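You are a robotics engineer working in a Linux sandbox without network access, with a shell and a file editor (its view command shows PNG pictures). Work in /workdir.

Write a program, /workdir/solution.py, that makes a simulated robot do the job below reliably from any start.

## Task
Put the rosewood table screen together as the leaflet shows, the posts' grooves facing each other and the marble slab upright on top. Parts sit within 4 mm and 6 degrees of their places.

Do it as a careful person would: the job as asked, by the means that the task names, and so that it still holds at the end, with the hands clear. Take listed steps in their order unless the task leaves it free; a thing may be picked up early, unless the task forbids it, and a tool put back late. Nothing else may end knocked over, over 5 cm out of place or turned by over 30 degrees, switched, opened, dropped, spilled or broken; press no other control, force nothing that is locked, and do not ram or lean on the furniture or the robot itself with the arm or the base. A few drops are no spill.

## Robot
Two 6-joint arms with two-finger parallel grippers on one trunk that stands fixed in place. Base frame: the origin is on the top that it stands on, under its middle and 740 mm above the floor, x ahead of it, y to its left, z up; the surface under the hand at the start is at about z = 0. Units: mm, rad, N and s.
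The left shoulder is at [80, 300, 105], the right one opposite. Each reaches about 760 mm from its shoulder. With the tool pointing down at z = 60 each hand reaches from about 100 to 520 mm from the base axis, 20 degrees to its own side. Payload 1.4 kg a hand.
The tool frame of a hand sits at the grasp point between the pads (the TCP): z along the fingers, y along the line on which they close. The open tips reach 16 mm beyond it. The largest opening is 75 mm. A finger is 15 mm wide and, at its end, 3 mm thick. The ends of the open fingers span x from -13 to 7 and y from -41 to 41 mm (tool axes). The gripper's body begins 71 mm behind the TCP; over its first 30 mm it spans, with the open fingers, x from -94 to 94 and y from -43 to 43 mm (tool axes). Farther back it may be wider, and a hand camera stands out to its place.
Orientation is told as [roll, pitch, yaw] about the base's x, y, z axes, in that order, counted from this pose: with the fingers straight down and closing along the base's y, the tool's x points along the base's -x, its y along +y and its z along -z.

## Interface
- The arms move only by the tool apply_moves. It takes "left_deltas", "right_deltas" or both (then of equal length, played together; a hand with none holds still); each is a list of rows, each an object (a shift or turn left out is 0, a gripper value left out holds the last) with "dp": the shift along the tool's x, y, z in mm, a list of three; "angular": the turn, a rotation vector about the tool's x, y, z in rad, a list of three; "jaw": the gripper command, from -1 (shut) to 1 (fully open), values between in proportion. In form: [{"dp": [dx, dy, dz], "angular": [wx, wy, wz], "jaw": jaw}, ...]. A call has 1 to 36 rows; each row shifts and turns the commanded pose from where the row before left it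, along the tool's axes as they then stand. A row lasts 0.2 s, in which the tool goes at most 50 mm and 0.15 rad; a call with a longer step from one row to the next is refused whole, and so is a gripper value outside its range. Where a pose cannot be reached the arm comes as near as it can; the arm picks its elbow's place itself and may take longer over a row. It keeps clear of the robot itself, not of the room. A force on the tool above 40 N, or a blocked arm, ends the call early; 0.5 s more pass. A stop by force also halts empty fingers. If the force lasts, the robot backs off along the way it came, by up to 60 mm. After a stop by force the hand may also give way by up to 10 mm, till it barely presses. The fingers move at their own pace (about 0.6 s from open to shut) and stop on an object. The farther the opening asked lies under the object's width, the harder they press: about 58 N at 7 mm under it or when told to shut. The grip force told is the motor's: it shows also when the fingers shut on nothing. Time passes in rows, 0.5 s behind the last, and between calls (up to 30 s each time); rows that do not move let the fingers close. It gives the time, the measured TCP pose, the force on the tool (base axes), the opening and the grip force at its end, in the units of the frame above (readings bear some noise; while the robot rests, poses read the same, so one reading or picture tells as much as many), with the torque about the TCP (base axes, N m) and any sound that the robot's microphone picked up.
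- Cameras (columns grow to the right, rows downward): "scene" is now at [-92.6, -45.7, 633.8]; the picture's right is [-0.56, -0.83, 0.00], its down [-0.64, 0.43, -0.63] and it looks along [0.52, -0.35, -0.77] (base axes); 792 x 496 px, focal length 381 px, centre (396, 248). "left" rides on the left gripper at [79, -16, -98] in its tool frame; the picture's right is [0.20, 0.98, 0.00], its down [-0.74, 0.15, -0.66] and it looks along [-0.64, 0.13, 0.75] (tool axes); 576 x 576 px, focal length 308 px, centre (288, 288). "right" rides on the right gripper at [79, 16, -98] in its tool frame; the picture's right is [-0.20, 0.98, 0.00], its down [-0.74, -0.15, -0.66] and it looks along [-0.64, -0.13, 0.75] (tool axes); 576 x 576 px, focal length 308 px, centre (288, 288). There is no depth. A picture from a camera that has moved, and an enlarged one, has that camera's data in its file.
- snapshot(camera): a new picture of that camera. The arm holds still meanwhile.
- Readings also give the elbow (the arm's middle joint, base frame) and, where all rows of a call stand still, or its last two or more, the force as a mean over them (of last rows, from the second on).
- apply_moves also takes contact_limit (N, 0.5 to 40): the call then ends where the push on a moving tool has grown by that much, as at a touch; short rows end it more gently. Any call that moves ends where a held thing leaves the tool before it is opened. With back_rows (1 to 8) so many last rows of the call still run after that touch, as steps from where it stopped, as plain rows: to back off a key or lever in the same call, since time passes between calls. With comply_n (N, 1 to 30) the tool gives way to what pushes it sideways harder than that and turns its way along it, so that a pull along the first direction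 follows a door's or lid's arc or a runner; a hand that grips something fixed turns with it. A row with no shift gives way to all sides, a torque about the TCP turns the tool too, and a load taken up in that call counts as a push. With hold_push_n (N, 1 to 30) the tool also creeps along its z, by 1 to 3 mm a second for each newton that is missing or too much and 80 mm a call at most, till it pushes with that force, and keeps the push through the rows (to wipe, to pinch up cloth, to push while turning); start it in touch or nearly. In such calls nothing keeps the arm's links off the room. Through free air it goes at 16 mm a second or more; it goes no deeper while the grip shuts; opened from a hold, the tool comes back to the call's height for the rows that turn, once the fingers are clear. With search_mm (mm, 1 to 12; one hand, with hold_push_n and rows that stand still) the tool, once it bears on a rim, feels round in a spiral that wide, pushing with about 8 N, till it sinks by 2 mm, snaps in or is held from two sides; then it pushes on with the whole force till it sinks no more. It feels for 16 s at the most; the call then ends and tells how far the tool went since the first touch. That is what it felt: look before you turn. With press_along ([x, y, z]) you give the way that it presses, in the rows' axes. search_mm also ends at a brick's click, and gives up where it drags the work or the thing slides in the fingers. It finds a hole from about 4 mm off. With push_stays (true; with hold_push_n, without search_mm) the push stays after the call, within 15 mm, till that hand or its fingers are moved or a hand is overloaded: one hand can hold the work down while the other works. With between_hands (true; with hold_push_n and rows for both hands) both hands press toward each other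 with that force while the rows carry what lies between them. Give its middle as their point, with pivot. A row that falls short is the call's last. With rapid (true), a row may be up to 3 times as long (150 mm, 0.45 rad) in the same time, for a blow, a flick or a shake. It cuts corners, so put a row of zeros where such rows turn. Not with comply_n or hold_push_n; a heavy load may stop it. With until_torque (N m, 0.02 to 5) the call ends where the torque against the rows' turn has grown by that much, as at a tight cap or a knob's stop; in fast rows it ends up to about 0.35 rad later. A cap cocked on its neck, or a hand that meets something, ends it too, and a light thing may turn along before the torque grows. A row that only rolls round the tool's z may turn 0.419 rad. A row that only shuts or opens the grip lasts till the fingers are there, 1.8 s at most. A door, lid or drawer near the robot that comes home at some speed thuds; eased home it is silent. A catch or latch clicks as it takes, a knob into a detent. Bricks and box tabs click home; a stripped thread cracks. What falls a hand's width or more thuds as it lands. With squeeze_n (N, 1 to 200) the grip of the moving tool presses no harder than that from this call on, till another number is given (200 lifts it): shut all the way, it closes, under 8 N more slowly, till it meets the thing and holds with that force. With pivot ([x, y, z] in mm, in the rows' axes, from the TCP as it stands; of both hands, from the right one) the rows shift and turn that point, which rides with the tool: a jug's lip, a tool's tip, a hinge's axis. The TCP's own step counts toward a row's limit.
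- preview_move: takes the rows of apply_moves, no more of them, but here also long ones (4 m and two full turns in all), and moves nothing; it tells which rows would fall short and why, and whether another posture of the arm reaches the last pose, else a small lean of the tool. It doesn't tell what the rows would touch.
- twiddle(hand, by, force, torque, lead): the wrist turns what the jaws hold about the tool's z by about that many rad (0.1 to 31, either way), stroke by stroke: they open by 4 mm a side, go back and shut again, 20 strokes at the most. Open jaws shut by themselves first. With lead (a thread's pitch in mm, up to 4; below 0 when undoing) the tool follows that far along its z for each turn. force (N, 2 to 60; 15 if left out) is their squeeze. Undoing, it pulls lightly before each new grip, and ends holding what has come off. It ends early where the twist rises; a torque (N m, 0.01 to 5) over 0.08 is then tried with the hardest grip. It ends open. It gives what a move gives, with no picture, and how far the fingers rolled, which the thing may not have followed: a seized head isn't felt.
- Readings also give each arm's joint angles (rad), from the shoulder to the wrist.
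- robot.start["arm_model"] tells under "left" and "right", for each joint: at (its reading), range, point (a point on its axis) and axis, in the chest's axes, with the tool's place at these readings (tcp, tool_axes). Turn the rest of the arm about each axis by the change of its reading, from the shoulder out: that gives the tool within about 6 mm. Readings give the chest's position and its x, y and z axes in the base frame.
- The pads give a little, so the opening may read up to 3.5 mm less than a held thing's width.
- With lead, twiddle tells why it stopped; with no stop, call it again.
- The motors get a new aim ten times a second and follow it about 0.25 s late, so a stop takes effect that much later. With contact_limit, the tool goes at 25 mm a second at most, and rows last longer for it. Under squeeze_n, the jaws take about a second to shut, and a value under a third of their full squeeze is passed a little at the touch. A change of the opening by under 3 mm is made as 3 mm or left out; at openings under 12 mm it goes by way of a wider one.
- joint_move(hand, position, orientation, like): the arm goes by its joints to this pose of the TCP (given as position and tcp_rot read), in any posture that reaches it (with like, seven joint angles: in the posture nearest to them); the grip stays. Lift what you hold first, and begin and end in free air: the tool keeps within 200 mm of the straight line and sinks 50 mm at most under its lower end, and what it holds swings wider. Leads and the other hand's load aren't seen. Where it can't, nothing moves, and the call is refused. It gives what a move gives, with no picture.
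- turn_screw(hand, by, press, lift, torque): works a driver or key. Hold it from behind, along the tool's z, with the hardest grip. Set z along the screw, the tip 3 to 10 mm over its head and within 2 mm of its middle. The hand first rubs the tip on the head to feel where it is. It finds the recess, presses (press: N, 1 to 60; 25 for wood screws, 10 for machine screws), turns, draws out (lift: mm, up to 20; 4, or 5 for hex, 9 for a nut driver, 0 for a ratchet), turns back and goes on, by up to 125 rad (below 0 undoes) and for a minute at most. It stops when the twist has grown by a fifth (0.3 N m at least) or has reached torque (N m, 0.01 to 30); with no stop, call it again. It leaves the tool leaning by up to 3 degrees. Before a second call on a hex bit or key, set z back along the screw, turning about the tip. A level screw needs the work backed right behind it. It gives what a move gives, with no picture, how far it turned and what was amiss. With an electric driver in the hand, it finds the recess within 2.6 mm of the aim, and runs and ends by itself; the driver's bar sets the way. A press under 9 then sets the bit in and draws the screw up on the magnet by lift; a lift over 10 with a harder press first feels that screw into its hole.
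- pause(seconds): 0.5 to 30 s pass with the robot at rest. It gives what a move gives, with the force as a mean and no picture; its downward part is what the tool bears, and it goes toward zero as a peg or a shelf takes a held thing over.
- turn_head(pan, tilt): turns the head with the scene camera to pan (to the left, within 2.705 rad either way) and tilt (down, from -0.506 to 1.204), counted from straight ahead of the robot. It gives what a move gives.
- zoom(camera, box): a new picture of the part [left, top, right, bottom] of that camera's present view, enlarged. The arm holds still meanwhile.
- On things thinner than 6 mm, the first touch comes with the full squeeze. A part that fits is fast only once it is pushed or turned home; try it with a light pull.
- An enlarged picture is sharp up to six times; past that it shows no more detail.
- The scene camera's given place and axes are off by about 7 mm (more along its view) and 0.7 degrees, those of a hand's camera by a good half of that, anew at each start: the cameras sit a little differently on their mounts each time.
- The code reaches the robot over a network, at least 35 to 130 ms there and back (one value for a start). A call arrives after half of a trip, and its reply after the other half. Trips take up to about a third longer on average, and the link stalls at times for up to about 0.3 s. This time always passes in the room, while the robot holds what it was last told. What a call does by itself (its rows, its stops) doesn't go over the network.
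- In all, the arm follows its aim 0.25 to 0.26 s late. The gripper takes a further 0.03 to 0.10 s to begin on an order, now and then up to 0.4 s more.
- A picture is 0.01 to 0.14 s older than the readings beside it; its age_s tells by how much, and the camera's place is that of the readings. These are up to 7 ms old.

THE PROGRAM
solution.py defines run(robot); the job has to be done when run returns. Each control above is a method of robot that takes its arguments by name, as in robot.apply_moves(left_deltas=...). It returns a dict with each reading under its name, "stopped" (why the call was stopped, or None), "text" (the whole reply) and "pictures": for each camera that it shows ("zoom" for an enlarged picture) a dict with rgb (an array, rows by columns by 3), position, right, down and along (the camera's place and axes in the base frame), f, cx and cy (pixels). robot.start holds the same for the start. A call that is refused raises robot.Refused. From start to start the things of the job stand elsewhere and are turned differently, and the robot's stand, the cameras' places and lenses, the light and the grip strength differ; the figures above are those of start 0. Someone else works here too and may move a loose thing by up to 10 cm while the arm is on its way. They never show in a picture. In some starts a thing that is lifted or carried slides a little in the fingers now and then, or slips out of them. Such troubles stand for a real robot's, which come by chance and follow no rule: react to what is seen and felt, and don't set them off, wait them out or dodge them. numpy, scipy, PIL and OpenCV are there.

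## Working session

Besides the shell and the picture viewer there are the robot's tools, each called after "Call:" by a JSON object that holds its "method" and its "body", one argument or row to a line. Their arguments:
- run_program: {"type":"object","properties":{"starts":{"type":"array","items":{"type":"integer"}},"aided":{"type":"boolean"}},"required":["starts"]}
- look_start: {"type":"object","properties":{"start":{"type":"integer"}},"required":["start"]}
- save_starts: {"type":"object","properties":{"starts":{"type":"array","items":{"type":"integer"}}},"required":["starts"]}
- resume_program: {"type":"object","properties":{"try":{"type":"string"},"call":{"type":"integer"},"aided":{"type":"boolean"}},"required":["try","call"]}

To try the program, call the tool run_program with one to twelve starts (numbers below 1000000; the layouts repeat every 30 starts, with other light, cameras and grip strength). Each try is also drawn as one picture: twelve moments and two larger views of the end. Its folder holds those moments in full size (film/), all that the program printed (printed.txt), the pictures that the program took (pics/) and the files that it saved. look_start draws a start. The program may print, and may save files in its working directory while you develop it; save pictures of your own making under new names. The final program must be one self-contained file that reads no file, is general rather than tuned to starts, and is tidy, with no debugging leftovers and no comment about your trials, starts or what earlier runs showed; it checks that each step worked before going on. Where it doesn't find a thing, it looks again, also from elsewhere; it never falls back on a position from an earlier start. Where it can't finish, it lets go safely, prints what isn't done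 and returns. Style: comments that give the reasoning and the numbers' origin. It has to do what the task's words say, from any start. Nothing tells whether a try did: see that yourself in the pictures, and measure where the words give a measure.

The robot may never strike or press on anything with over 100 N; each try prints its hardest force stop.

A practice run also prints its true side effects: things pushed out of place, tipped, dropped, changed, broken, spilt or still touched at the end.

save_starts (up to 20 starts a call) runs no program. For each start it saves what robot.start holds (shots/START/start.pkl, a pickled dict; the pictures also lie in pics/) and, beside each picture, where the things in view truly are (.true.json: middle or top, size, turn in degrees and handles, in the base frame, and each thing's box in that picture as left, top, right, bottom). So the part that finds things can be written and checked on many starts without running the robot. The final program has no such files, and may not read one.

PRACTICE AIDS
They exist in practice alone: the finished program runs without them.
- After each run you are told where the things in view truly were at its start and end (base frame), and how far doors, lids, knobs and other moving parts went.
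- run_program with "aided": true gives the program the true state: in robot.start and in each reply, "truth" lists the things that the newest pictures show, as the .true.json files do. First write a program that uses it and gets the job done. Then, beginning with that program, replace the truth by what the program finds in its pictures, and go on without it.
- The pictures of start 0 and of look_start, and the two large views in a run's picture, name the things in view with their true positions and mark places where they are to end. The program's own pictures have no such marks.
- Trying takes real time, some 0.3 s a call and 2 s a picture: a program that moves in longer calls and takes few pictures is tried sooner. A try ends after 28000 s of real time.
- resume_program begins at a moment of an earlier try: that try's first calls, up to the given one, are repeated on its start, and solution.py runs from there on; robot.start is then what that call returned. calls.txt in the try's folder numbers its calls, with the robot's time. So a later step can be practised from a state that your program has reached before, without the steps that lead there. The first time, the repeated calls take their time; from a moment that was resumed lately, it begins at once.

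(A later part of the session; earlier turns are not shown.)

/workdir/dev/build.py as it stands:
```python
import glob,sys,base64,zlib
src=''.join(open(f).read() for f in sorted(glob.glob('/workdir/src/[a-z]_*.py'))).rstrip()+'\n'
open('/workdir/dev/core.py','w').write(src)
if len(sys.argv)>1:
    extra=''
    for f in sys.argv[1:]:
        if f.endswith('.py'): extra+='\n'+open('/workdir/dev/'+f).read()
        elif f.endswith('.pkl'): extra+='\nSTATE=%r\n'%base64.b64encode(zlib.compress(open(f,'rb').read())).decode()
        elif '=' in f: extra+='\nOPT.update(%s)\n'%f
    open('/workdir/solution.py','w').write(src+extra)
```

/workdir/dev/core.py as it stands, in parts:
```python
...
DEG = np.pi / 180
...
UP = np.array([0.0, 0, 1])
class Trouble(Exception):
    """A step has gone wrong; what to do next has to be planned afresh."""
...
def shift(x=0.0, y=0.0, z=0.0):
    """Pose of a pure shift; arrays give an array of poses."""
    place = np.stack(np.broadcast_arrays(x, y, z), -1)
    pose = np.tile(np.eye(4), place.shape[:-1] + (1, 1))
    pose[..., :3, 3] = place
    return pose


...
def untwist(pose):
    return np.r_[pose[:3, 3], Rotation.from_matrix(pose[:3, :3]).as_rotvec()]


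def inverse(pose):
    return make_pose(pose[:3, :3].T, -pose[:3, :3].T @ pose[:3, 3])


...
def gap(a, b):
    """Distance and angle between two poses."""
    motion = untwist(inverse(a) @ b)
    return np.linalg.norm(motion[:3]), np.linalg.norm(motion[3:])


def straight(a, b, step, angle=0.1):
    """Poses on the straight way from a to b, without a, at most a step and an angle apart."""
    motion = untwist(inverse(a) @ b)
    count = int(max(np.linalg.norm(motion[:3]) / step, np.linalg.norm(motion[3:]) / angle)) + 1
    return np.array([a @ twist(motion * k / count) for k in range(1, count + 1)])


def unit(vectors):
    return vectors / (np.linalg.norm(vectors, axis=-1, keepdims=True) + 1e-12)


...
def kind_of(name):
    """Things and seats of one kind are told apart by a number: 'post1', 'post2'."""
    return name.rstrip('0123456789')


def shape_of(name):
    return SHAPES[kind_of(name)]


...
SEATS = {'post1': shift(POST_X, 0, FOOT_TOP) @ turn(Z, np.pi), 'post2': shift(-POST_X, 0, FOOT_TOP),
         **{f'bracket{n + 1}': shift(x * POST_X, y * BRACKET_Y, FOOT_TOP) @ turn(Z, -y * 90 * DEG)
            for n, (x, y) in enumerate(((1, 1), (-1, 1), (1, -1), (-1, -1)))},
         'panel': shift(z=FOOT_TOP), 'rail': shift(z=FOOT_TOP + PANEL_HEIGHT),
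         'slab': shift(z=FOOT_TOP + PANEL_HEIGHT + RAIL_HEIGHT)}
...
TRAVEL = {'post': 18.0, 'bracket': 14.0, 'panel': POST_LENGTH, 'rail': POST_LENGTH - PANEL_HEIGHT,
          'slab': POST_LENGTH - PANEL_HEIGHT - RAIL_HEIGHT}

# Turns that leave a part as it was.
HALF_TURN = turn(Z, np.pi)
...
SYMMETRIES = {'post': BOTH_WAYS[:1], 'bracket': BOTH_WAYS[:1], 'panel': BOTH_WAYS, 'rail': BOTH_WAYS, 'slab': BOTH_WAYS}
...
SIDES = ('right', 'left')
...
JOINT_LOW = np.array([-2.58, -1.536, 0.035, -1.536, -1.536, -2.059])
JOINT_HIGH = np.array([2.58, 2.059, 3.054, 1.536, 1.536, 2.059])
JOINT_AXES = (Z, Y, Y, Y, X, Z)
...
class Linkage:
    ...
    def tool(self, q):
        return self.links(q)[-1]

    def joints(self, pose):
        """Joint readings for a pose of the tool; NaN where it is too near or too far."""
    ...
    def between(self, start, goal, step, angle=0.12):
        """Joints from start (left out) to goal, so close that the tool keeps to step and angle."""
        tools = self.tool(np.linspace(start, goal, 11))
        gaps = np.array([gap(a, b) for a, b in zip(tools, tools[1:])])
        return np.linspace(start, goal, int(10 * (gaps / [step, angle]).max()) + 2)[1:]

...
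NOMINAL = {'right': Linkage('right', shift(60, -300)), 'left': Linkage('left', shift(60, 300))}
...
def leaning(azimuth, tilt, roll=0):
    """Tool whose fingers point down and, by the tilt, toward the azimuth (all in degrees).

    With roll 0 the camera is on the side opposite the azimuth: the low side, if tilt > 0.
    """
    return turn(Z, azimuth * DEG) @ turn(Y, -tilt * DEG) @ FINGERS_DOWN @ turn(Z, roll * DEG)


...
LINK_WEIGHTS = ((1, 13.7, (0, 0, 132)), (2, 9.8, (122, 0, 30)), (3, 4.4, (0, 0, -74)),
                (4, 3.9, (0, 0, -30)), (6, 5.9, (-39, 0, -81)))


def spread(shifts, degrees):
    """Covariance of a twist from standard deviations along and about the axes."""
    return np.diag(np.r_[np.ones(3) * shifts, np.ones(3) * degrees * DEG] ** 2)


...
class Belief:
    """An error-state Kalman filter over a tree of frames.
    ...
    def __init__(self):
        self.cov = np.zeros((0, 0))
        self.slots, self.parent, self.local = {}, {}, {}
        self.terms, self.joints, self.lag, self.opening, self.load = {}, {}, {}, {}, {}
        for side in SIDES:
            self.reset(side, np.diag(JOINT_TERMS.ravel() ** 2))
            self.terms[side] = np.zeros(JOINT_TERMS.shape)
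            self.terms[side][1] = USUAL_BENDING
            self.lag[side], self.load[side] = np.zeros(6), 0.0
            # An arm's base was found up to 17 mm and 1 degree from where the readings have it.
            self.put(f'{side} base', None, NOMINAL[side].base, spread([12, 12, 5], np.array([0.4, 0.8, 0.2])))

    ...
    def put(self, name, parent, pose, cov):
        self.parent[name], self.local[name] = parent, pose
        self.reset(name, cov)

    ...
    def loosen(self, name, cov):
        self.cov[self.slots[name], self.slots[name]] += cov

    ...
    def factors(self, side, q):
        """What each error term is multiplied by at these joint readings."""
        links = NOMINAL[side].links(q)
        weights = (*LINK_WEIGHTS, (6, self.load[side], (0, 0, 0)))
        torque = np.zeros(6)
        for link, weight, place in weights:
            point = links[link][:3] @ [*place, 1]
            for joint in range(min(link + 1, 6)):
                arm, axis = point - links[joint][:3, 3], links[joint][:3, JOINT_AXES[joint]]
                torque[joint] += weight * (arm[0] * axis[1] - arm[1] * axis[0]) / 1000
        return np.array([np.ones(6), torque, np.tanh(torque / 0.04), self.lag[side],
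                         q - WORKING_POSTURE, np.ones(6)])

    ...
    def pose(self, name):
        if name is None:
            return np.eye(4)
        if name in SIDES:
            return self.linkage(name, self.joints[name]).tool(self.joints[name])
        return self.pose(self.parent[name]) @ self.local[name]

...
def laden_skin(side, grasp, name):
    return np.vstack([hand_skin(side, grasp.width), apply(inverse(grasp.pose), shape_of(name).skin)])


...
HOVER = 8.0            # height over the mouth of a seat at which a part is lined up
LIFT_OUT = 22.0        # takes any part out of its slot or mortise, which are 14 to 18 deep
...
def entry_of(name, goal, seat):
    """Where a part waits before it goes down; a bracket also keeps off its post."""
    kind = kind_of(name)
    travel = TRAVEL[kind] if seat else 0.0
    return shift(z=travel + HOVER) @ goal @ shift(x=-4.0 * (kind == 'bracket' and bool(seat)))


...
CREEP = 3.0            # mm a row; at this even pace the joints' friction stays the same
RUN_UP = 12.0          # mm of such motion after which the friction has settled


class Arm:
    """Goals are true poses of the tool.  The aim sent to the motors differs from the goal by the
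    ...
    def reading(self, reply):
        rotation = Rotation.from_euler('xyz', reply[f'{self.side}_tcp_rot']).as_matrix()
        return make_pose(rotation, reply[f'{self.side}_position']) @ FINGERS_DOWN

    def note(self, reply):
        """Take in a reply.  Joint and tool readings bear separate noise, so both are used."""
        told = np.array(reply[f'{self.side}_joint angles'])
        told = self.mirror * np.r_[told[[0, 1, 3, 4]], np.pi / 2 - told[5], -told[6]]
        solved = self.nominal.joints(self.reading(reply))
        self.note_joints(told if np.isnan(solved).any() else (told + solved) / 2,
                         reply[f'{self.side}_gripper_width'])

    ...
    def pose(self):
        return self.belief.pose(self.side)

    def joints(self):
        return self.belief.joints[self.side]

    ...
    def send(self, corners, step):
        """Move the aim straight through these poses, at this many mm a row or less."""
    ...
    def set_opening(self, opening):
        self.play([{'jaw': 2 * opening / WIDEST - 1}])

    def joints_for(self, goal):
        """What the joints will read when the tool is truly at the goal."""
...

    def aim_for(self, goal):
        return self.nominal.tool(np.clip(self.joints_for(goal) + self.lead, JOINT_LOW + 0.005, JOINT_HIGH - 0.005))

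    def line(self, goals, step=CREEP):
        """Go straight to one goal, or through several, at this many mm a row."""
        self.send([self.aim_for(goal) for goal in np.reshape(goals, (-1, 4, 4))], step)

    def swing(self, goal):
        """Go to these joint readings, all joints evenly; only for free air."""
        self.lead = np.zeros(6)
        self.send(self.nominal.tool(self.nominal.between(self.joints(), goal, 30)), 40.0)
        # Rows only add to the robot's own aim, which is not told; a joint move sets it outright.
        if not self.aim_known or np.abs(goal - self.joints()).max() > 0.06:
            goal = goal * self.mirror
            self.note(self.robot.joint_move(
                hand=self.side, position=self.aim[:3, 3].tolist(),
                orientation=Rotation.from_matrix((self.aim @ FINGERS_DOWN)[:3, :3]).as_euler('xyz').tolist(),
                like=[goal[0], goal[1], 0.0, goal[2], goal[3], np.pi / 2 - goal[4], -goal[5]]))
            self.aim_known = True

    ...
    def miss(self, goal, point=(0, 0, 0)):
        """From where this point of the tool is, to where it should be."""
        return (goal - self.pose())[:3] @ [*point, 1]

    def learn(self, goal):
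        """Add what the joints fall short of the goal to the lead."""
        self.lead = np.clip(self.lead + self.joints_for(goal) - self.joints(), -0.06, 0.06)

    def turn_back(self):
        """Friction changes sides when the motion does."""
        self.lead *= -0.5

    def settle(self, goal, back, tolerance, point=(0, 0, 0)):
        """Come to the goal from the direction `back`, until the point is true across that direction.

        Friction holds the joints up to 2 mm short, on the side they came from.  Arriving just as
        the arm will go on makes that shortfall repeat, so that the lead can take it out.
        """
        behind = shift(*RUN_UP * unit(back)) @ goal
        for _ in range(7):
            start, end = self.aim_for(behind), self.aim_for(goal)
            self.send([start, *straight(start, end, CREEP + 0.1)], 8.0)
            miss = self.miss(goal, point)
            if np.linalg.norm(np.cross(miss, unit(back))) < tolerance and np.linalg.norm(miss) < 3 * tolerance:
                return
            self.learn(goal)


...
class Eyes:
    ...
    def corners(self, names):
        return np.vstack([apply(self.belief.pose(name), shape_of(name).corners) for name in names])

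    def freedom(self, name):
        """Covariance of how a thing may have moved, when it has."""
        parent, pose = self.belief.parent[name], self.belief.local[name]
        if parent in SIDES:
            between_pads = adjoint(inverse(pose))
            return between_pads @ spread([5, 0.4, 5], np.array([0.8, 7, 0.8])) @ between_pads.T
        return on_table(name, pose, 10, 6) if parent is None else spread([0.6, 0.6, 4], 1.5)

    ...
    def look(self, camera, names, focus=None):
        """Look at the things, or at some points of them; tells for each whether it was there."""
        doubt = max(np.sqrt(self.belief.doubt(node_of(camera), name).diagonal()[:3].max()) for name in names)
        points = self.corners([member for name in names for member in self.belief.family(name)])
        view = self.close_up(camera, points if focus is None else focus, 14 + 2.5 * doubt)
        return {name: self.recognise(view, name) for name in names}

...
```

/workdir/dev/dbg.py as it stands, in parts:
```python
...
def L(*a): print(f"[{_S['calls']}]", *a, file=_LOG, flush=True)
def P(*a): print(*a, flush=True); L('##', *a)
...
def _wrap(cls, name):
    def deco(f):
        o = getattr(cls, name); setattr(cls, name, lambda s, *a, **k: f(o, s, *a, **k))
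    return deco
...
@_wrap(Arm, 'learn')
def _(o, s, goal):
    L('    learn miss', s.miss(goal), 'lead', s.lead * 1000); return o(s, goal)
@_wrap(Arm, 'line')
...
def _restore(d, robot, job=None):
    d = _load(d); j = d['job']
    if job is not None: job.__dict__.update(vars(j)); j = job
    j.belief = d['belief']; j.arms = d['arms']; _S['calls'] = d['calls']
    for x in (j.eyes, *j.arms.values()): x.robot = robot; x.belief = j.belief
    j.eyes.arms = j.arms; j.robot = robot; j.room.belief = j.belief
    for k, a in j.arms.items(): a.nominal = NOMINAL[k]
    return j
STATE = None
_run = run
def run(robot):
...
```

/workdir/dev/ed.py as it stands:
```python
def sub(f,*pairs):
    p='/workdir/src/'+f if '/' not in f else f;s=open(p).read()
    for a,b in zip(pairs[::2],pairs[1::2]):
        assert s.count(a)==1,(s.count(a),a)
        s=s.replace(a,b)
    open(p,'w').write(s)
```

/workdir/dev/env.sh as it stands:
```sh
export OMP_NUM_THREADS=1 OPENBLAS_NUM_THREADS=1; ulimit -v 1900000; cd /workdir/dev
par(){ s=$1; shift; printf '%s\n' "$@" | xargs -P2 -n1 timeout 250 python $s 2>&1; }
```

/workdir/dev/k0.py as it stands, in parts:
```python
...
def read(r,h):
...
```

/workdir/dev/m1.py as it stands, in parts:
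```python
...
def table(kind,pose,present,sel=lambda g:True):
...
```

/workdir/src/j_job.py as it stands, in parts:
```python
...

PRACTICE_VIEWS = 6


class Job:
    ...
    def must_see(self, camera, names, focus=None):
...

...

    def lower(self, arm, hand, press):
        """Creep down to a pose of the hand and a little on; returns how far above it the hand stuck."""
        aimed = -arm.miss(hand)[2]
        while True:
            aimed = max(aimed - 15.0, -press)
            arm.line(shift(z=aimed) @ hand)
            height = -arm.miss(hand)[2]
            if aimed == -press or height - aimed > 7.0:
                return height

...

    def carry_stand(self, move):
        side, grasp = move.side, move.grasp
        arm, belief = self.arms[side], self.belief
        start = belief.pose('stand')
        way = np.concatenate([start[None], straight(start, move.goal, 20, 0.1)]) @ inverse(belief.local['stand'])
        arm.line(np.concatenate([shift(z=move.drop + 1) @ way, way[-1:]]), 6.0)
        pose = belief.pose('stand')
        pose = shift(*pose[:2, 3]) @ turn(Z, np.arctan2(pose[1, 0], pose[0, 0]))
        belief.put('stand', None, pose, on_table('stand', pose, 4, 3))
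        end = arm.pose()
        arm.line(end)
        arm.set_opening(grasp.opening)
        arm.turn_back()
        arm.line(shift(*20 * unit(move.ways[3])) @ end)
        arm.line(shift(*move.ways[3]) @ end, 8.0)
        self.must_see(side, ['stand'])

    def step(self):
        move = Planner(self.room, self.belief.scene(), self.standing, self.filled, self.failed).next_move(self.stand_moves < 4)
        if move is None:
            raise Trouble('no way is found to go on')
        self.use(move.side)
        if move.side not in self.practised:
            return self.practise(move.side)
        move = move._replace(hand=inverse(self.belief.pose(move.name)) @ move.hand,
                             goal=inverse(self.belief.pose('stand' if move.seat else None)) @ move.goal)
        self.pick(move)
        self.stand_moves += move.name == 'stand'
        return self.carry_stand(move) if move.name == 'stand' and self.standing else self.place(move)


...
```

View /tmp/a.png

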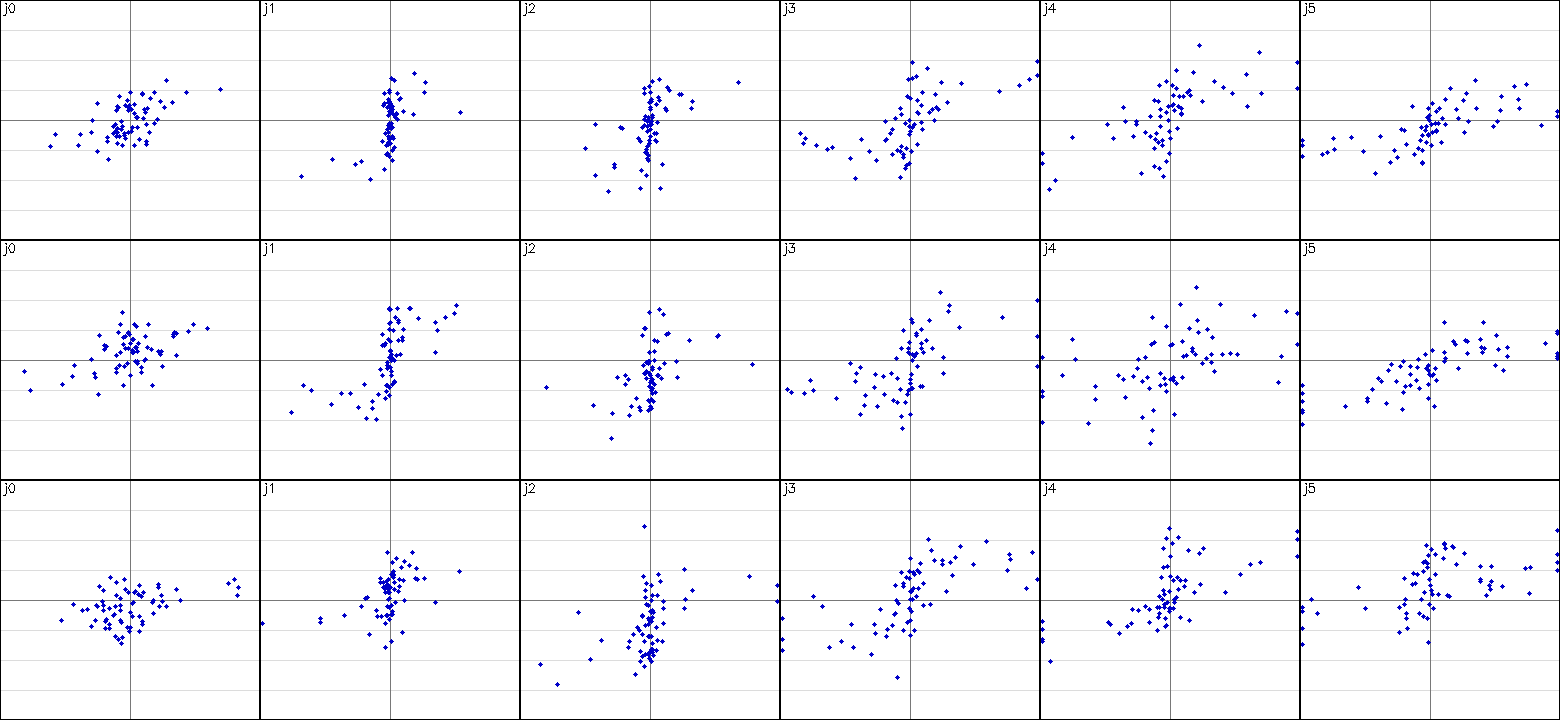

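```bash
. /workdir/dev/env.sh; cat > f2.py <<'EOF'
import pickle, numpy as np, cv2
from core import *
np.set_printoptions(precision=2, suppress=True, linewidth=200)
D = pickle.load(open('../runs/016_start20/fric.pkl','rb')); cols=[]
for b in (1,2):
    d = D[70*b:70*b+70]; aim = np.array([r['aim'] for r in d]); q = np.array([r['q'] for r in d]); rows=[]
    qs = np.array([NOMINAL[r['side']].joints(r['pose']) for r in d]); qt = 2*q-qs
    print('told-solved', (qt-qs).std(0)*1e3)
    for j in range(6):
        im = np.full((170, 800, 3), 255, np.uint8); m = aim[:, j].mean(); sc = 2500 if j<3 else 1500
        for arr, c in ((aim, (0,0,255)), (qt, (255,0,0)), (qs, (0,160,0))):
            pts = np.c_[np.arange(70)*11+10, 85-(arr[:,j]-m)*sc].astype(np.int32); cv2.polylines(im,[pts],False,c,1,cv2.LINE_AA)
        cv2.rectangle(im,(0,0),(799,169),0); rows.append(im)
    cols.append(np.vstack(rows))
cv2.imwrite('/tmp/a.png', np.hstack(cols))
EOF
python f2.py
```

```text
told-solved [0.83 1.1  1.12 1.24 1.35 0.94]
told-solved [0.93 0.92 0.97 0.8  1.13 1.12]
```

View /tmp/a.png

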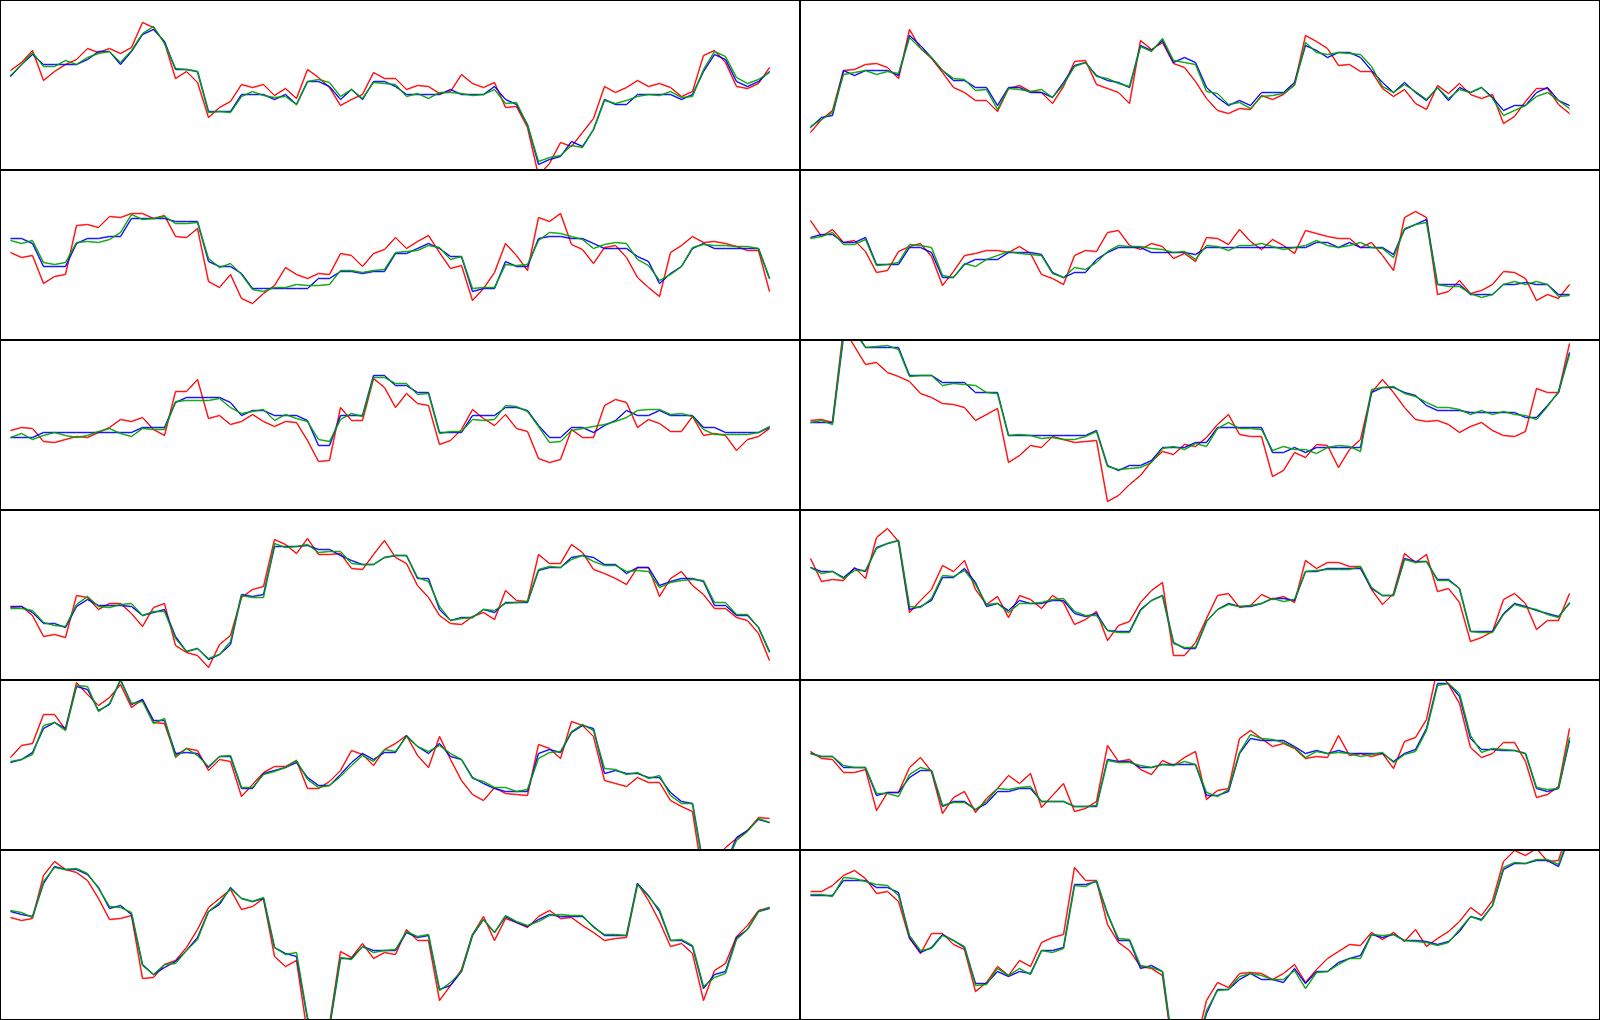

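```bash
. /workdir/dev/env.sh; cat > f3.py <<'EOF'
import pickle, numpy as np
from scipy.optimize import least_squares
from core import *
np.set_printoptions(precision=2, suppress=True, linewidth=200)
D = pickle.load(open('../runs/016_start20/fric.pkl','rb'))
for j in range(6):
  for b in range(3):
    d = D[70*b:70*b+70]; aim = np.array([r['aim'][j] for r in d])*1e3; q = np.array([r['q'][j] for r in d])*1e3
    e = aim[1:]-q[:-1]; dq = np.diff(q)
    def f(p): x = e-p[0]; return p[2]*np.clip(x,-p[1],p[1]) + x-np.clip(x,-p[1],p[1])
    s = least_squares(lambda p: f(p)-dq, [0,6,.1]); r = s.fun; slip = np.abs(e-s.x[0])>s.x[1]
    print(j, b, 'bias,d,alpha', s.x, 'res in', r[~slip].std().round(2), 'res slip', r[slip].std().round(2), slip.sum(), 'ac', np.corrcoef(r[1:], r[:-1])[0,1].round(2))
EOF
python f3.py
```

```text
0 0 bias,d,alpha [0.03 7.05 0.43] res in 1.54 res slip 1.47 15 ac -0.02
0 1 bias,d,alpha [0.89 6.04 0.39] res in 1.83 res slip 1.64 18 ac -0.08
0 2 bias,d,alpha [-0.94  7.4   0.59] res in 1.79 res slip 1.71 16 ac 0.0
1 0 bias,d,alpha [-1.31  7.53  0.1 ] res in 0.71 res slip 1.75 12 ac 0.05
1 1 bias,d,alpha [0.14 8.81 0.16] res in 1.2 res slip 1.61 20 ac -0.11
1 2 bias,d,alpha [0.58 7.39 0.3 ] res in 1.37 res slip 1.68 13 ac -0.23
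2 0 bias,d,alpha [-1.78  8.16  0.17] res in 1.48 res slip 1.93 15 ac 0.06
2 1 bias,d,alpha [-1.92  8.33  0.2 ] res in 1.36 res slip 2.64 15 ac 0.06
2 2 bias,d,alpha [-3.    7.48  0.13] res in 1.17 res slip 3.34 19 ac 0.02
3 0 bias,d,alpha [0.53 9.17 0.31] res in 1.44 res slip 2.08 22 ac -0.19
3 1 bias,d,alpha [0.26 8.64 0.28] res in 1.56 res slip 2.94 30 ac -0.16
3 2 bias,d,alpha [0.39 8.51 0.27] res in 1.38 res slip 2.71 32 ac -0.2
4 0 bias,d,alpha [ 0.46 11.06  0.38] res in 1.84 res slip 3.12 17 ac -0.04
4 1 bias,d,alpha [-0.48 16.43  0.6 ] res in 3.04 res slip 4.06 15 ac -0.08
4 2 bias,d,alpha [ 1.48 10.27  0.32] res in 1.72 res slip 2.15 21 ac -0.11
5 0 bias,d,alpha [-1.29  7.15  0.45] res in 1.35 res slip 2.08 30 ac 0.04
5 1 bias,d,alpha [-2.03 10.54  0.57] res in 1.6 res slip 1.88 30 ac -0.17
5 2 bias,d,alpha [1.75 5.26 0.19] res in 1.53 res slip 2.66 47 ac -0.13
```

```bash
. /workdir/dev/env.sh; cat > x_stiff.py <<'EOF'

import pickle
def run(robot):
    belief = Belief(); arms = {s: Arm(robot, belief, s) for s in SIDES}
    out = []; side = 'right'; arm = arms[side]
    arm.swing(arm.joints() - [0, 0.3, 0, 0, 0, 0]); arm.set_opening(0)
    def go(goal, step, tag):
        rows = []
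        for aim in straight(arm.aim, goal, step, 0.1):
            m, arm.aim = untwist(inverse(arm.aim) @ aim), aim
            rows.append({'dp': m[:3].tolist(), 'angular': m[3:].tolist()})
        r = robot.apply_moves(right_deltas=rows); arm.note(r)
        out.append(dict(tag=tag, aim=NOMINAL[side].joints(goal), q=arm.joints().copy(), F=r['right_ft_force'], T=r['right_wrist_torque'], pose=arm.reading(r), goal=goal, stop=r['stopped']))
    for k, (x, y, R) in enumerate(((330, -330, leaning(0, 0)), (350, -330, leaning(0, 45)), (330, -330, leaning(70, 30)), (350, -520, leaning(-40, 40)))):
        arm.swing(NOMINAL[side].joints(shift(x, y, 150) @ R)); go(shift(x, y, 45) @ R, 10, None)
        for z in (30, 20, 10, 0, -10, -20, -30, -20, -10, 0, 10, 20, 30): go(shift(x, y, z) @ R, 3, k)
        go(shift(x, y, 150) @ R, 10, None)
    pickle.dump(out, open('stiff.pkl', 'wb'))
EOF
python build.py x_stiff.py
```

```text
(no output)
```

Call:
{"method": "run_program", "body": {
  "starts": [20],
  "aided": true
}}

```text
start 20: the program ran to its end; ended at 110 s after 67 calls; force stops 1, the hardest at 40 N; side effects: none; picture: runs/017_start20/film.png
truly, at the start (base frame, mm): screen stand middle [357.0, -204.0, 14.0], turned 91.0 degrees; grooved post middle [162.0, -416.0, 9.0], turned 76.0 degrees; grooved post middle [250.0, -424.0, 9.0], turned 67.0 degrees; carved bracket middle [310.0, 91.0, 46.0], turned 169.0 degrees; carved bracket middle [302.0, 52.0, 46.0], turned 169.0 degrees; carved bracket middle [295.0, 12.0, 46.0], turned 169.0 degrees; carved bracket middle [287.0, -27.0, 46.0], turned 169.0 degrees; carved panel middle [345.0, 23.0, 25.0], turned -101.0 degrees; cross rail middle [414.0, -426.0, 8.0], turned -99.0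 degrees; marble slab middle [391.0, 14.0, 89.0], turned -101.0 degrees; small block middle [378.0, 275.0, 11.0], turned 10.0 degrees; large cap block middle [413.0, 360.0, 18.0], turned -82.0 degrees; small block middle [388.0, 210.0, 11.0], turned -76.0 degrees; small block middle [306.0, 307.0, 11.0], turned -87.0 degrees; small block middle [306.0, 239.0, 11.0], turned -99.0 degrees; small block middle [306.0, 375.0, 11.0], turned -6.0 degrees
truly, at the end (base frame, mm): screen stand middle [357.0, -204.0, 14.0], turned 91.0 degrees; grooved post middle [162.0, -416.0, 9.0], turned 76.0 degrees; grooved post middle [250.0, -424.0, 9.0], turned 67.0 degrees; carved bracket middle [310.0, 91.0, 46.0], turned 169.0 degrees; carved bracket middle [302.0, 52.0, 46.0], turned 169.0 degrees; carved bracket middle [295.0, 12.0, 46.0], turned 169.0 degrees; carved bracket middle [287.0, -27.0, 46.0], turned 169.0 degrees; carved panel middle [345.0, 23.0, 25.0], turned -101.0 degrees; cross rail middle [414.0, -426.0, 8.0], turned -99.0 degrees; marble slab middle [391.0, 14.0, 89.0], turned -101.0 degrees; small block middle [378.0, 275.0, 11.0], turned 10.0 degrees; large cap block middle [413.0, 360.0, 18.0], turned -82.0 degrees; small block middle [388.0, 210.0, 11.0], turned -76.0 degrees; small block middle [306.0, 307.0, 11.0], turned -87.0 degrees; small block middle [306.0, 239.0, 11.0], turned -99.0 degrees; small block middle [306.0, 375.0, 11.0], turned -6.0 degrees
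```

```bash
. /workdir/dev/env.sh; cat > f4.py <<'EOF'
import pickle, numpy as np
from core import *
np.set_printoptions(precision=1, suppress=True, linewidth=200)
D = [r for r in pickle.load(open('../runs/017_start20/stiff.pkl','rb')) if r['tag'] is not None]
tau=[];e=[]
for r in D:
    links = NOMINAL['right'].links(r['q']); p = links[-1][:3,3]
    tau.append([l[:3,a] @ (np.cross((p-l[:3,3])/1000, r['F']) + r['T']) for l,a in zip(links, JOINT_AXES)]); e.append(r['q']-r['aim'])
    if r['tag'] in (0,1): print(r['tag'], r['goal'][2,3], (r['pose']-r['goal'])[:3,3], np.array(r['F']), np.array(tau[-1]), e[-1]*1e3, r['stop'])
tau=np.array(tau);e=np.array(e)
print([np.polyfit(e[:,j],tau[:,j],1).round(2).tolist() for j in range(6)],[round(np.corrcoef(e[:,j], tau[:,j])[0,1],2) for j in range(6)], np.abs(e).max(0)*1e3)
EOF
python f4.py
```

```text
0 30.0 [1.5 1.  4.7] [0.7 0.2 1.4] [ 0.1 -0.4 -0.5 -0.1  0.1  0. ] [  2.9 -12.2  -6.9   6.3   1.5   0.6] None
0 20.0 [1.6 1.5 4.1] [-1.2  0.2  1.8] [ 0.  -0.3  0.1  0.4 -0.  -0. ] [  4.8 -11.4  -6.    6.7   1.4   0.2] None
0 10.0 [1.9 0.6 5.7] [0.1 0.8 3.3] [ 0.2 -0.8 -0.6  0.1  0.1 -0.1] [  2.3 -13.8  -9.4  11.4   1.5   0.7] None
0 0.0 [ 2.1  0.5 15.2] [ 1.5  0.5 11.9] [ 0.2 -3.1 -2.7  0.2  0.  -0. ] [  2.1 -29.5 -30.7  48.5   1.5   0.9] None
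0 -10.0 [ 2.1  1.  24.8] [ 2.3 -0.2 17.7] [ 0.  -4.6 -4.   0.3 -0.   0. ] [  4.  -50.1 -47.7  84.1   1.6   1. ] None
0 -20.0 [ 1.8  0.7 34.4] [ 2.3  0.  24.5] [ 0.1 -6.2 -5.3  0.6 -0.  -0. ] [  2.3 -73.9 -60.3 116.9   1.7   1.2] None
0 -30.0 [-0.3  1.2 42.2] [ 0.8  0.  29.8] [ 0.  -7.4 -5.6  1.2 -0.2  0. ] [  2.9 -94.2 -69.1 151.    1.5   0.1] None
0 -20.0 [ 1.9  0.8 34.1] [ 0.5  1.  23.5] [ 0.3 -5.8 -4.4  1.   0.1 -0. ] [  2.4 -74.4 -59.2 114.3   1.8   0.6] None
0 -10.0 [ 1.7  0.8 24.6] [ 0.9  0.6 17.2] [ 0.3 -4.4 -3.5  0.5  0.   0. ] [  2.4 -55.4 -40.7  77.3   1.8   0.6] None
0 0.0 [ 1.7  0.8 15. ] [-0.4  0.8 10.3] [ 0.2 -2.5 -1.8  0.5  0.1 -0. ] [  2.3 -38.7 -20.1  38.6   1.9   0.7] None
0 10.0 [1.6 1.4 5.9] [-2.1  0.3  2. ] [ 0.1 -0.4  0.3  0.5 -0.   0. ] [  4.4 -21.3  -1.3   3.3   1.8   0.6] None
0 20.0 [-1.7  1.  -0.2] [-1.5  0.2 -0.2] [-0.   0.1  0.5  0.3  0.  -0. ] [ 2.1 -5.3  7.9 -2.9  1.9  0.9] None
0 30.0 [-2.8  1.1 -3.9] [-1.1 -0.4 -1.6] [-0.2  0.4  0.6  0.1 -0.1 -0. ] [ 2.   8.1  9.4 -3.1  2.2  1. ] None
1 30.0 [ 1.3 -0.1  3. ] [-0.3 -0.5  1.8] [-0.1 -0.4 -0.5 -0.1 -0.1  0.1] [  0.7  -3.5 -10.3  10.6  -1.2  -1.6] None
1 20.0 [ 1.7 -0.4  3.6] [0.3 0.9 3.3] [ 0.3 -0.8 -1.1 -0.4  0.2 -0. ] [ -0.5  -5.  -11.   12.3  -1.7  -2.2] None
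1 10.0 [ 1.4 -0.6  5.9] [-4.8  0.4  8.4] [-0.  -1.8 -1.2 -0.2  0.1 -0. ] [ -1.1 -14.5 -16.1  27.   -0.3  -0.8] None
1 0.0 [ 3.6 -0.5 14.4] [-14.8  -0.4  22.3] [-0.5 -4.6 -2.5 -0.  -0.1  0. ] [ -0.6 -46.1 -24.8  48.8   1.1  -1.4] None
1 -10.0 [ 9.  -1.7 25.4] [-3.4  0.1  0.2] [-0.1  0.3  1.1  0.7 -0.1 -0. ] [ -4.3 -81.5 -32.   52.9   4.8  -2.3] stopped in row 4 (right hand): the force on the tool passed its limit at 40 N (the readings are from after the stop); the commanded pose is now the measured one
1 -20.0 [14.3 -1.7 34.8] [-8.   1.  11.3] [ 0.1 -2.4 -1.1 -0.1  0.1 -0. ] [  -3.4 -107.5  -46.4   71.8    6.9   -4.2] None
1 -30.0 [21.2 -2.  43.1] [-13.7   0.6  17. ] [-0.2 -3.6 -1.1 -0.1  0.1 -0. ] [  -3.6 -127.8  -46.6   55.8   11.8   -4.7] None
1 -20.0 [21.8 -2.2 34.6] [ 0.1 -0.2  0.2] [-0.1 -0.2 -0.2 -0.2 -0.  -0. ] [ -3.8 -79.7 -35.3  -3.2  12.   -4.5] None
1 -10.0 [12.9 -0.9 25.4] [ 1.1 -0.2 -0.7] [-0.   0.  -0.2 -0.2 -0.  -0. ] [ -3.8 -67.9 -29.3  21.8  11.7  -4.5] None
1 0.0 [ 4.9  0.5 18.2] [ 2.2  0.1 -2.3] [ 0.1  0.4  0.  -0.1  0.  -0. ] [ -3.6 -59.6 -24.1  46.5  12.   -4.5] None
1 10.0 [ 3.9  0.4 17.6] [ 1.  -0.6 -2.4] [-0.1  0.5  0.5  0.1 -0.1  0.1] [ -4.4 -56.6 -24.1  45.6  12.8  -3.6] None
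1 20.0 [ 4.   0.6 18.5] [-1.1 -1.1 -2.5] [-0.3  0.7  1.1  0.5 -0.2  0. ] [ -2.  -54.5 -27.7  45.9  10.4  -4.5] None
1 30.0 [ 4.   0.6 18.2] [-0.3 -1.  -0.8] [-0.3  0.2  0.3  0.1 -0.2  0.1] [ -3.2 -48.8 -28.4  42.   11.4  -3. ] None
[[36.48, -0.04], [37.0, 0.61], [61.52, 1.04], [4.58, -0.1], [-2.55, 0.0], [0.2, 0.01]] [np.float64(0.41), np.float64(0.54), np.float64(0.68), np.float64(0.46), np.float64(-0.24), np.float64(0.03)] [  7.6 130.1  74.  151.   29.6  22.8]
```

```bash
. /workdir/dev/env.sh; cat ed.py; python - <<'EOF'
from ed import sub
sub('h_arm', '''RUN_UP = 12.0          # mm of such motion after which the friction has settled
''', '''RUN_UP = 12.0          # mm of such motion after which the friction has settled
# N mm per rad, from pressing on the table.  The wrist is little more than a hinge.
STIFFNESS = np.array([80e3, 80e3, 80e3, 8e3, 8e3, 8e3])
''', '''    def aim_for(self, goal):
        return self.nominal.tool(np.clip(self.joints_for(goal) + self.lead, JOINT_LOW + 0.005, JOINT_HIGH - 0.005))

    def line(self, goals, step=CREEP):
        """Go straight to one goal, or through several, at this many mm a row."""
        self.send([self.aim_for(goal) for goal in np.reshape(goals, (-1, 4, 4))], step)
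''', '''    def bracing(self, q, newtons, point):
        """The lead with which this point of the tool pushes straight up, without moving."""
        links = self.nominal.links(q)
        point = links[-1][:3] @ [*point, 1]
        return newtons / STIFFNESS * [np.cross(link[:3, axis], point - link[:3, 3])[2]
                                      for link, axis in zip(links, JOINT_AXES)]

    def aim_for(self, goal, push=0.0, point=(0, 0, 0)):
        q = self.joints_for(goal)
        q = q + self.lead + self.bracing(q, *self.belief.load[self.side]) - self.bracing(q, push, point)
        return self.nominal.tool(np.clip(q, JOINT_LOW + 0.005, JOINT_HIGH - 0.005))

    def line(self, goals, step=CREEP, push=0.0, point=(0, 0, 0)):
        """Go straight to one goal or through several, at this many mm a row, pushing a point down."""
        self.send([self.aim_for(goal, push, point) for goal in np.reshape(goals, (-1, 4, 4))], step)
''', '''        self.send(self.nominal.tool(self.nominal.between(self.joints(), goal, 30)), 40.0)
        # Rows only add to the robot's own aim, which is not told; a joint move sets it outright.
        if not self.aim_known or np.abs(goal - self.joints()).max() > 0.06:
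            goal = goal * self.mirror
''', '''        way = [q + self.bracing(q, *self.belief.load[self.side]) for q in self.nominal.between(self.joints(), goal, 30)]
        way = np.clip(way, JOINT_LOW + 0.005, JOINT_HIGH - 0.005)
        self.send(self.nominal.tool(way), 40.0)
        # Rows only add to the robot's own aim, which is not told; a joint move sets it outright.
        if not self.aim_known or np.abs(goal - self.joints()).max() > 0.1:
            goal = way[-1] * self.mirror
''', '''    def learn(self, goal):
        """Add what the joints fall short of the goal to the lead."""
        self.lead = np.clip(self.lead + self.joints_for(goal) - self.joints(), -0.06, 0.06)
''', '''    def learn(self, goal, share=1.0):
        """Add a share of what the joints fall short of the goal to the lead."""
        self.lead = np.clip(self.lead + share * (self.joints_for(goal) - self.joints()), -0.06, 0.06)
''', '''        the arm will go on makes that shortfall repeat, so that the lead can take it out.
        """
        behind = shift(*RUN_UP * unit(back)) @ goal
        for _ in range(7):
''', '''        the arm will go on makes that shortfall repeat, so that the lead can take it out.  Every
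        move also scatters by up to 1 mm, so later rounds count for less.
        """
        behind = shift(*RUN_UP * unit(back)) @ goal
        for share in (1.0, 0.7, 0.5, 0.5):
''', '''            miss = self.miss(goal, point)
            if np.linalg.norm(np.cross(miss, unit(back))) < tolerance and np.linalg.norm(miss) < 3 * tolerance:
                return
            self.learn(goal)
''', '''            miss = self.miss(goal, point)
            self.learn(goal, share)
            if np.linalg.norm(np.cross(miss, unit(back))) < tolerance and np.linalg.norm(miss) < 2 * tolerance:
                return
''')
sub('d_belief', 'self.lag[side], self.load[side] = np.zeros(6), 0.0', 'self.lag[side], self.load[side] = np.zeros(6), NO_LOAD',
 "(6, self.load[side], (0, 0, 0)))", "(6, *self.load[side]))",
 "(4, 3.9, (0, 0, -30)), (6, 5.9, (-39, 0, -81)))\n", "(4, 3.9, (0, 0, -30)), (6, 5.9, (-39, 0, -81)))\nNO_LOAD = (0.0, (0, 0, 0))    # weight of a held thing, and its place in the tool frame\n")
sub('b_parts', '# Turns that leave', '''# In N, from how far the arm sags under them.
WEIGHTS = {'stand': 2.5, 'post': 0.4, 'bracket': 0.1, 'panel': 0.4, 'rail': 0.4, 'slab': 3.0}

# Turns that leave''')
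s = open('../src/j_job.py').read()
a, b = s.index('    def lower(self'), s.index('    def carry_stand')
s = s[:a] + '''    def rub(self, arm, hand, point, radius):
        """Rub a part that has stopped short round its place, with a light push straight down."""
        here = shift(z=-arm.miss(hand, point)[2]) @ hand
        angles = np.linspace(0, 3 * np.pi, 19)
        radii = radius * np.minimum(1, np.minimum(angles, angles[::-1]) / 1.5)
        arm.line(shift(radii * np.cos(angles), radii * np.sin(angles)) @ here, CREEP, PUSH, point)

    def lower(self, arm, hand, point, mouth):
        """Creep down to a pose of the hand; returns how far above it the point is left.

        `mouth` is the height at which the part enters its seat.
        """
        radii = [3.0, 3.0, 4.5, 4.5, 6.0, 6.0]
        height = -arm.miss(hand, point)[2]
        while height > 0.8:
            aimed = mouth - 5.0 if height > mouth - 1.5 > 4.0 else max(height - 15.0, -2.5)
            arm.line(shift(z=aimed) @ hand)
            height = -arm.miss(hand, point)[2]
            if aimed < 0 and height < 2.0:
                break
            while height - aimed > 3.0 and height > 2.0:
                if not radii:
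                    return height
                self.rub(arm, hand, point, radii.pop(0))
                height = -arm.miss(hand, point)[2]
        return height

    def place(self, move):
        name, side, grasp = move[:3]
        arm, belief = self.arms[side], self.belief
        kind = kind_of(name)

        def goal():
            return belief.pose('stand' if move.seat else None) @ move.goal

        def hand(pose):
            return pose @ inverse(belief.local[name])

        def entry():
            return hand(entry_of(name, goal(), move.seat))

        def tip():
            return belief.local[name][:3] @ [0, 0, shape_of(name).corners[:, 2].min(), 1]

        lifted = shift(z=LIFT_OUT) @ arm.pose()
        belief.load[side] = WEIGHTS[kind], belief.local[name][:3] @ [*shape_of(name).centre, 1]
        arm.turn_back()
        arm.line(lifted)
        arm.line(shift(*move.ways[1]) @ lifted, 8.0)
        self.must_see(side, [name])
        skin = laden_skin(side, grasp, name)
        self.go(side, arm.joints_for(shift(*move.ways[2]) @ entry()), skin)
        names = [name, 'stand'] if move.seat else [name]
        self.must_see(side, names)
        arm.line(shift(z=6) @ entry(), 8.0)
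        mouth = TRAVEL[kind] if move.seat else 0.0
        for round_ in range(2 if move.seat else 1):
            self.must_see(side, names)
            if round_ == 1:
                self.eyes.look('scene', names)
            arm.settle(hand(shift(z=mouth + HOVER) @ goal()), UP, 1.0 if move.seat else 2.0, tip())
        if move.seat:
            self.must_see(side, names)
        end = hand(shift(z=move.drop) @ goal())
        height = self.lower(arm, end, tip(), mouth - move.drop)
        if height > 3.0:
            raise Trouble(f'the {name} sticks {height:.0f} mm above its place')
        belief.load[side] = NO_LOAD
        arm.line(shift(z=height) @ end)
        belief.put(name, 'stand' if move.seat else None, move.goal, spread(0.2, 0.2))
        belief.loosen(name, 0.25 * self.eyes.freedom(name))
        arm.set_opening(grasp.opening)
        arm.turn_back()
        arm.line(shift(*20 * unit(move.ways[3])) @ end)
        arm.line(shift(*move.ways[3]) @ end, 8.0)
        self.must_see(side, names[::-1])
        if move.seat:
            self.standing[move.seat] = name
            errors = np.array([gap(belief.local[name], SEATS[move.seat] @ symmetry) for symmetry in SYMMETRIES[kind]])
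            if ((errors[:, 0] < 2.5) & (errors[:, 1] < 4 * DEG)).any():
                self.filled.add(move.seat)

''' + s[b:]
s = s.replace('PRACTICE_VIEWS = 6\n', "PRACTICE_VIEWS = 6\nPUSH = 2.5             # N; enough to overcome the joints' friction and slide down a chamfer\n")
open('../src/j_job.py','w').write(s)
sub('../dev/dbg.py' if False else 'j_job', 'def step(self):', 'def step(self):')
d = open('dbg.py').read()
d = d.replace("""def _(o, s, goal):
    L('    learn miss', s.miss(goal), 'lead', s.lead * 1000); return o(s, goal)""", """def _(o, s, goal, *a):
    L('    learn miss', s.miss(goal), 'lead', s.lead * 1000); return o(s, goal, *a)
@_wrap(Job, 'rub')
def _(o, s, arm, hand, point, radius):
    m = arm.miss(hand, point); r = o(s, arm, hand, point, radius); P('   rub', radius, m, '->', arm.miss(hand, point)); return r""")
d = d.replace("    for k, a in j.arms.items(): a.nominal = NOMINAL[k]\n", "    for k, a in j.arms.items():\n        a.nominal = NOMINAL[k]\n        if np.isscalar(j.belief.load[k]): j.belief.load[k] = NO_LOAD\n")
open('dbg.py','w').write(d)
EOF
python build.py dbg.py maxsteps=30 ../runs/015_start20/state_295.pkl; sed -n 293,298p ../runs/015_start20/calls.txt | cut -c1-150
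```

```text
def sub(f,*pairs):
    p='/workdir/src/'+f if '/' not in f else f;s=open(p).read()
    for a,b in zip(pairs[::2],pairs[1::2]):
        assert s.count(a)==1,(s.count(a),a)
        s=s.replace(a,b)
    open(p,'w').write(s)
293 482.6 s apply_moves
294 484.7 s apply_moves
295 484.8 s snapshot
296 487.3 s apply_moves
297 488.7 s apply_moves
298 493.3 s apply_movesTraceback (most recent call last):
  File "<stdin>", line 2, in <module>
  File "/workdir/dev/ed.py", line 2, in sub
    p='/workdir/src/'+f if '/' not in f else f;s=open(p).read()
                                                 ~~~~^^^
FileNotFoundError: [Errno 2] No such file or directory: '/workdir/src/h_arm'
```

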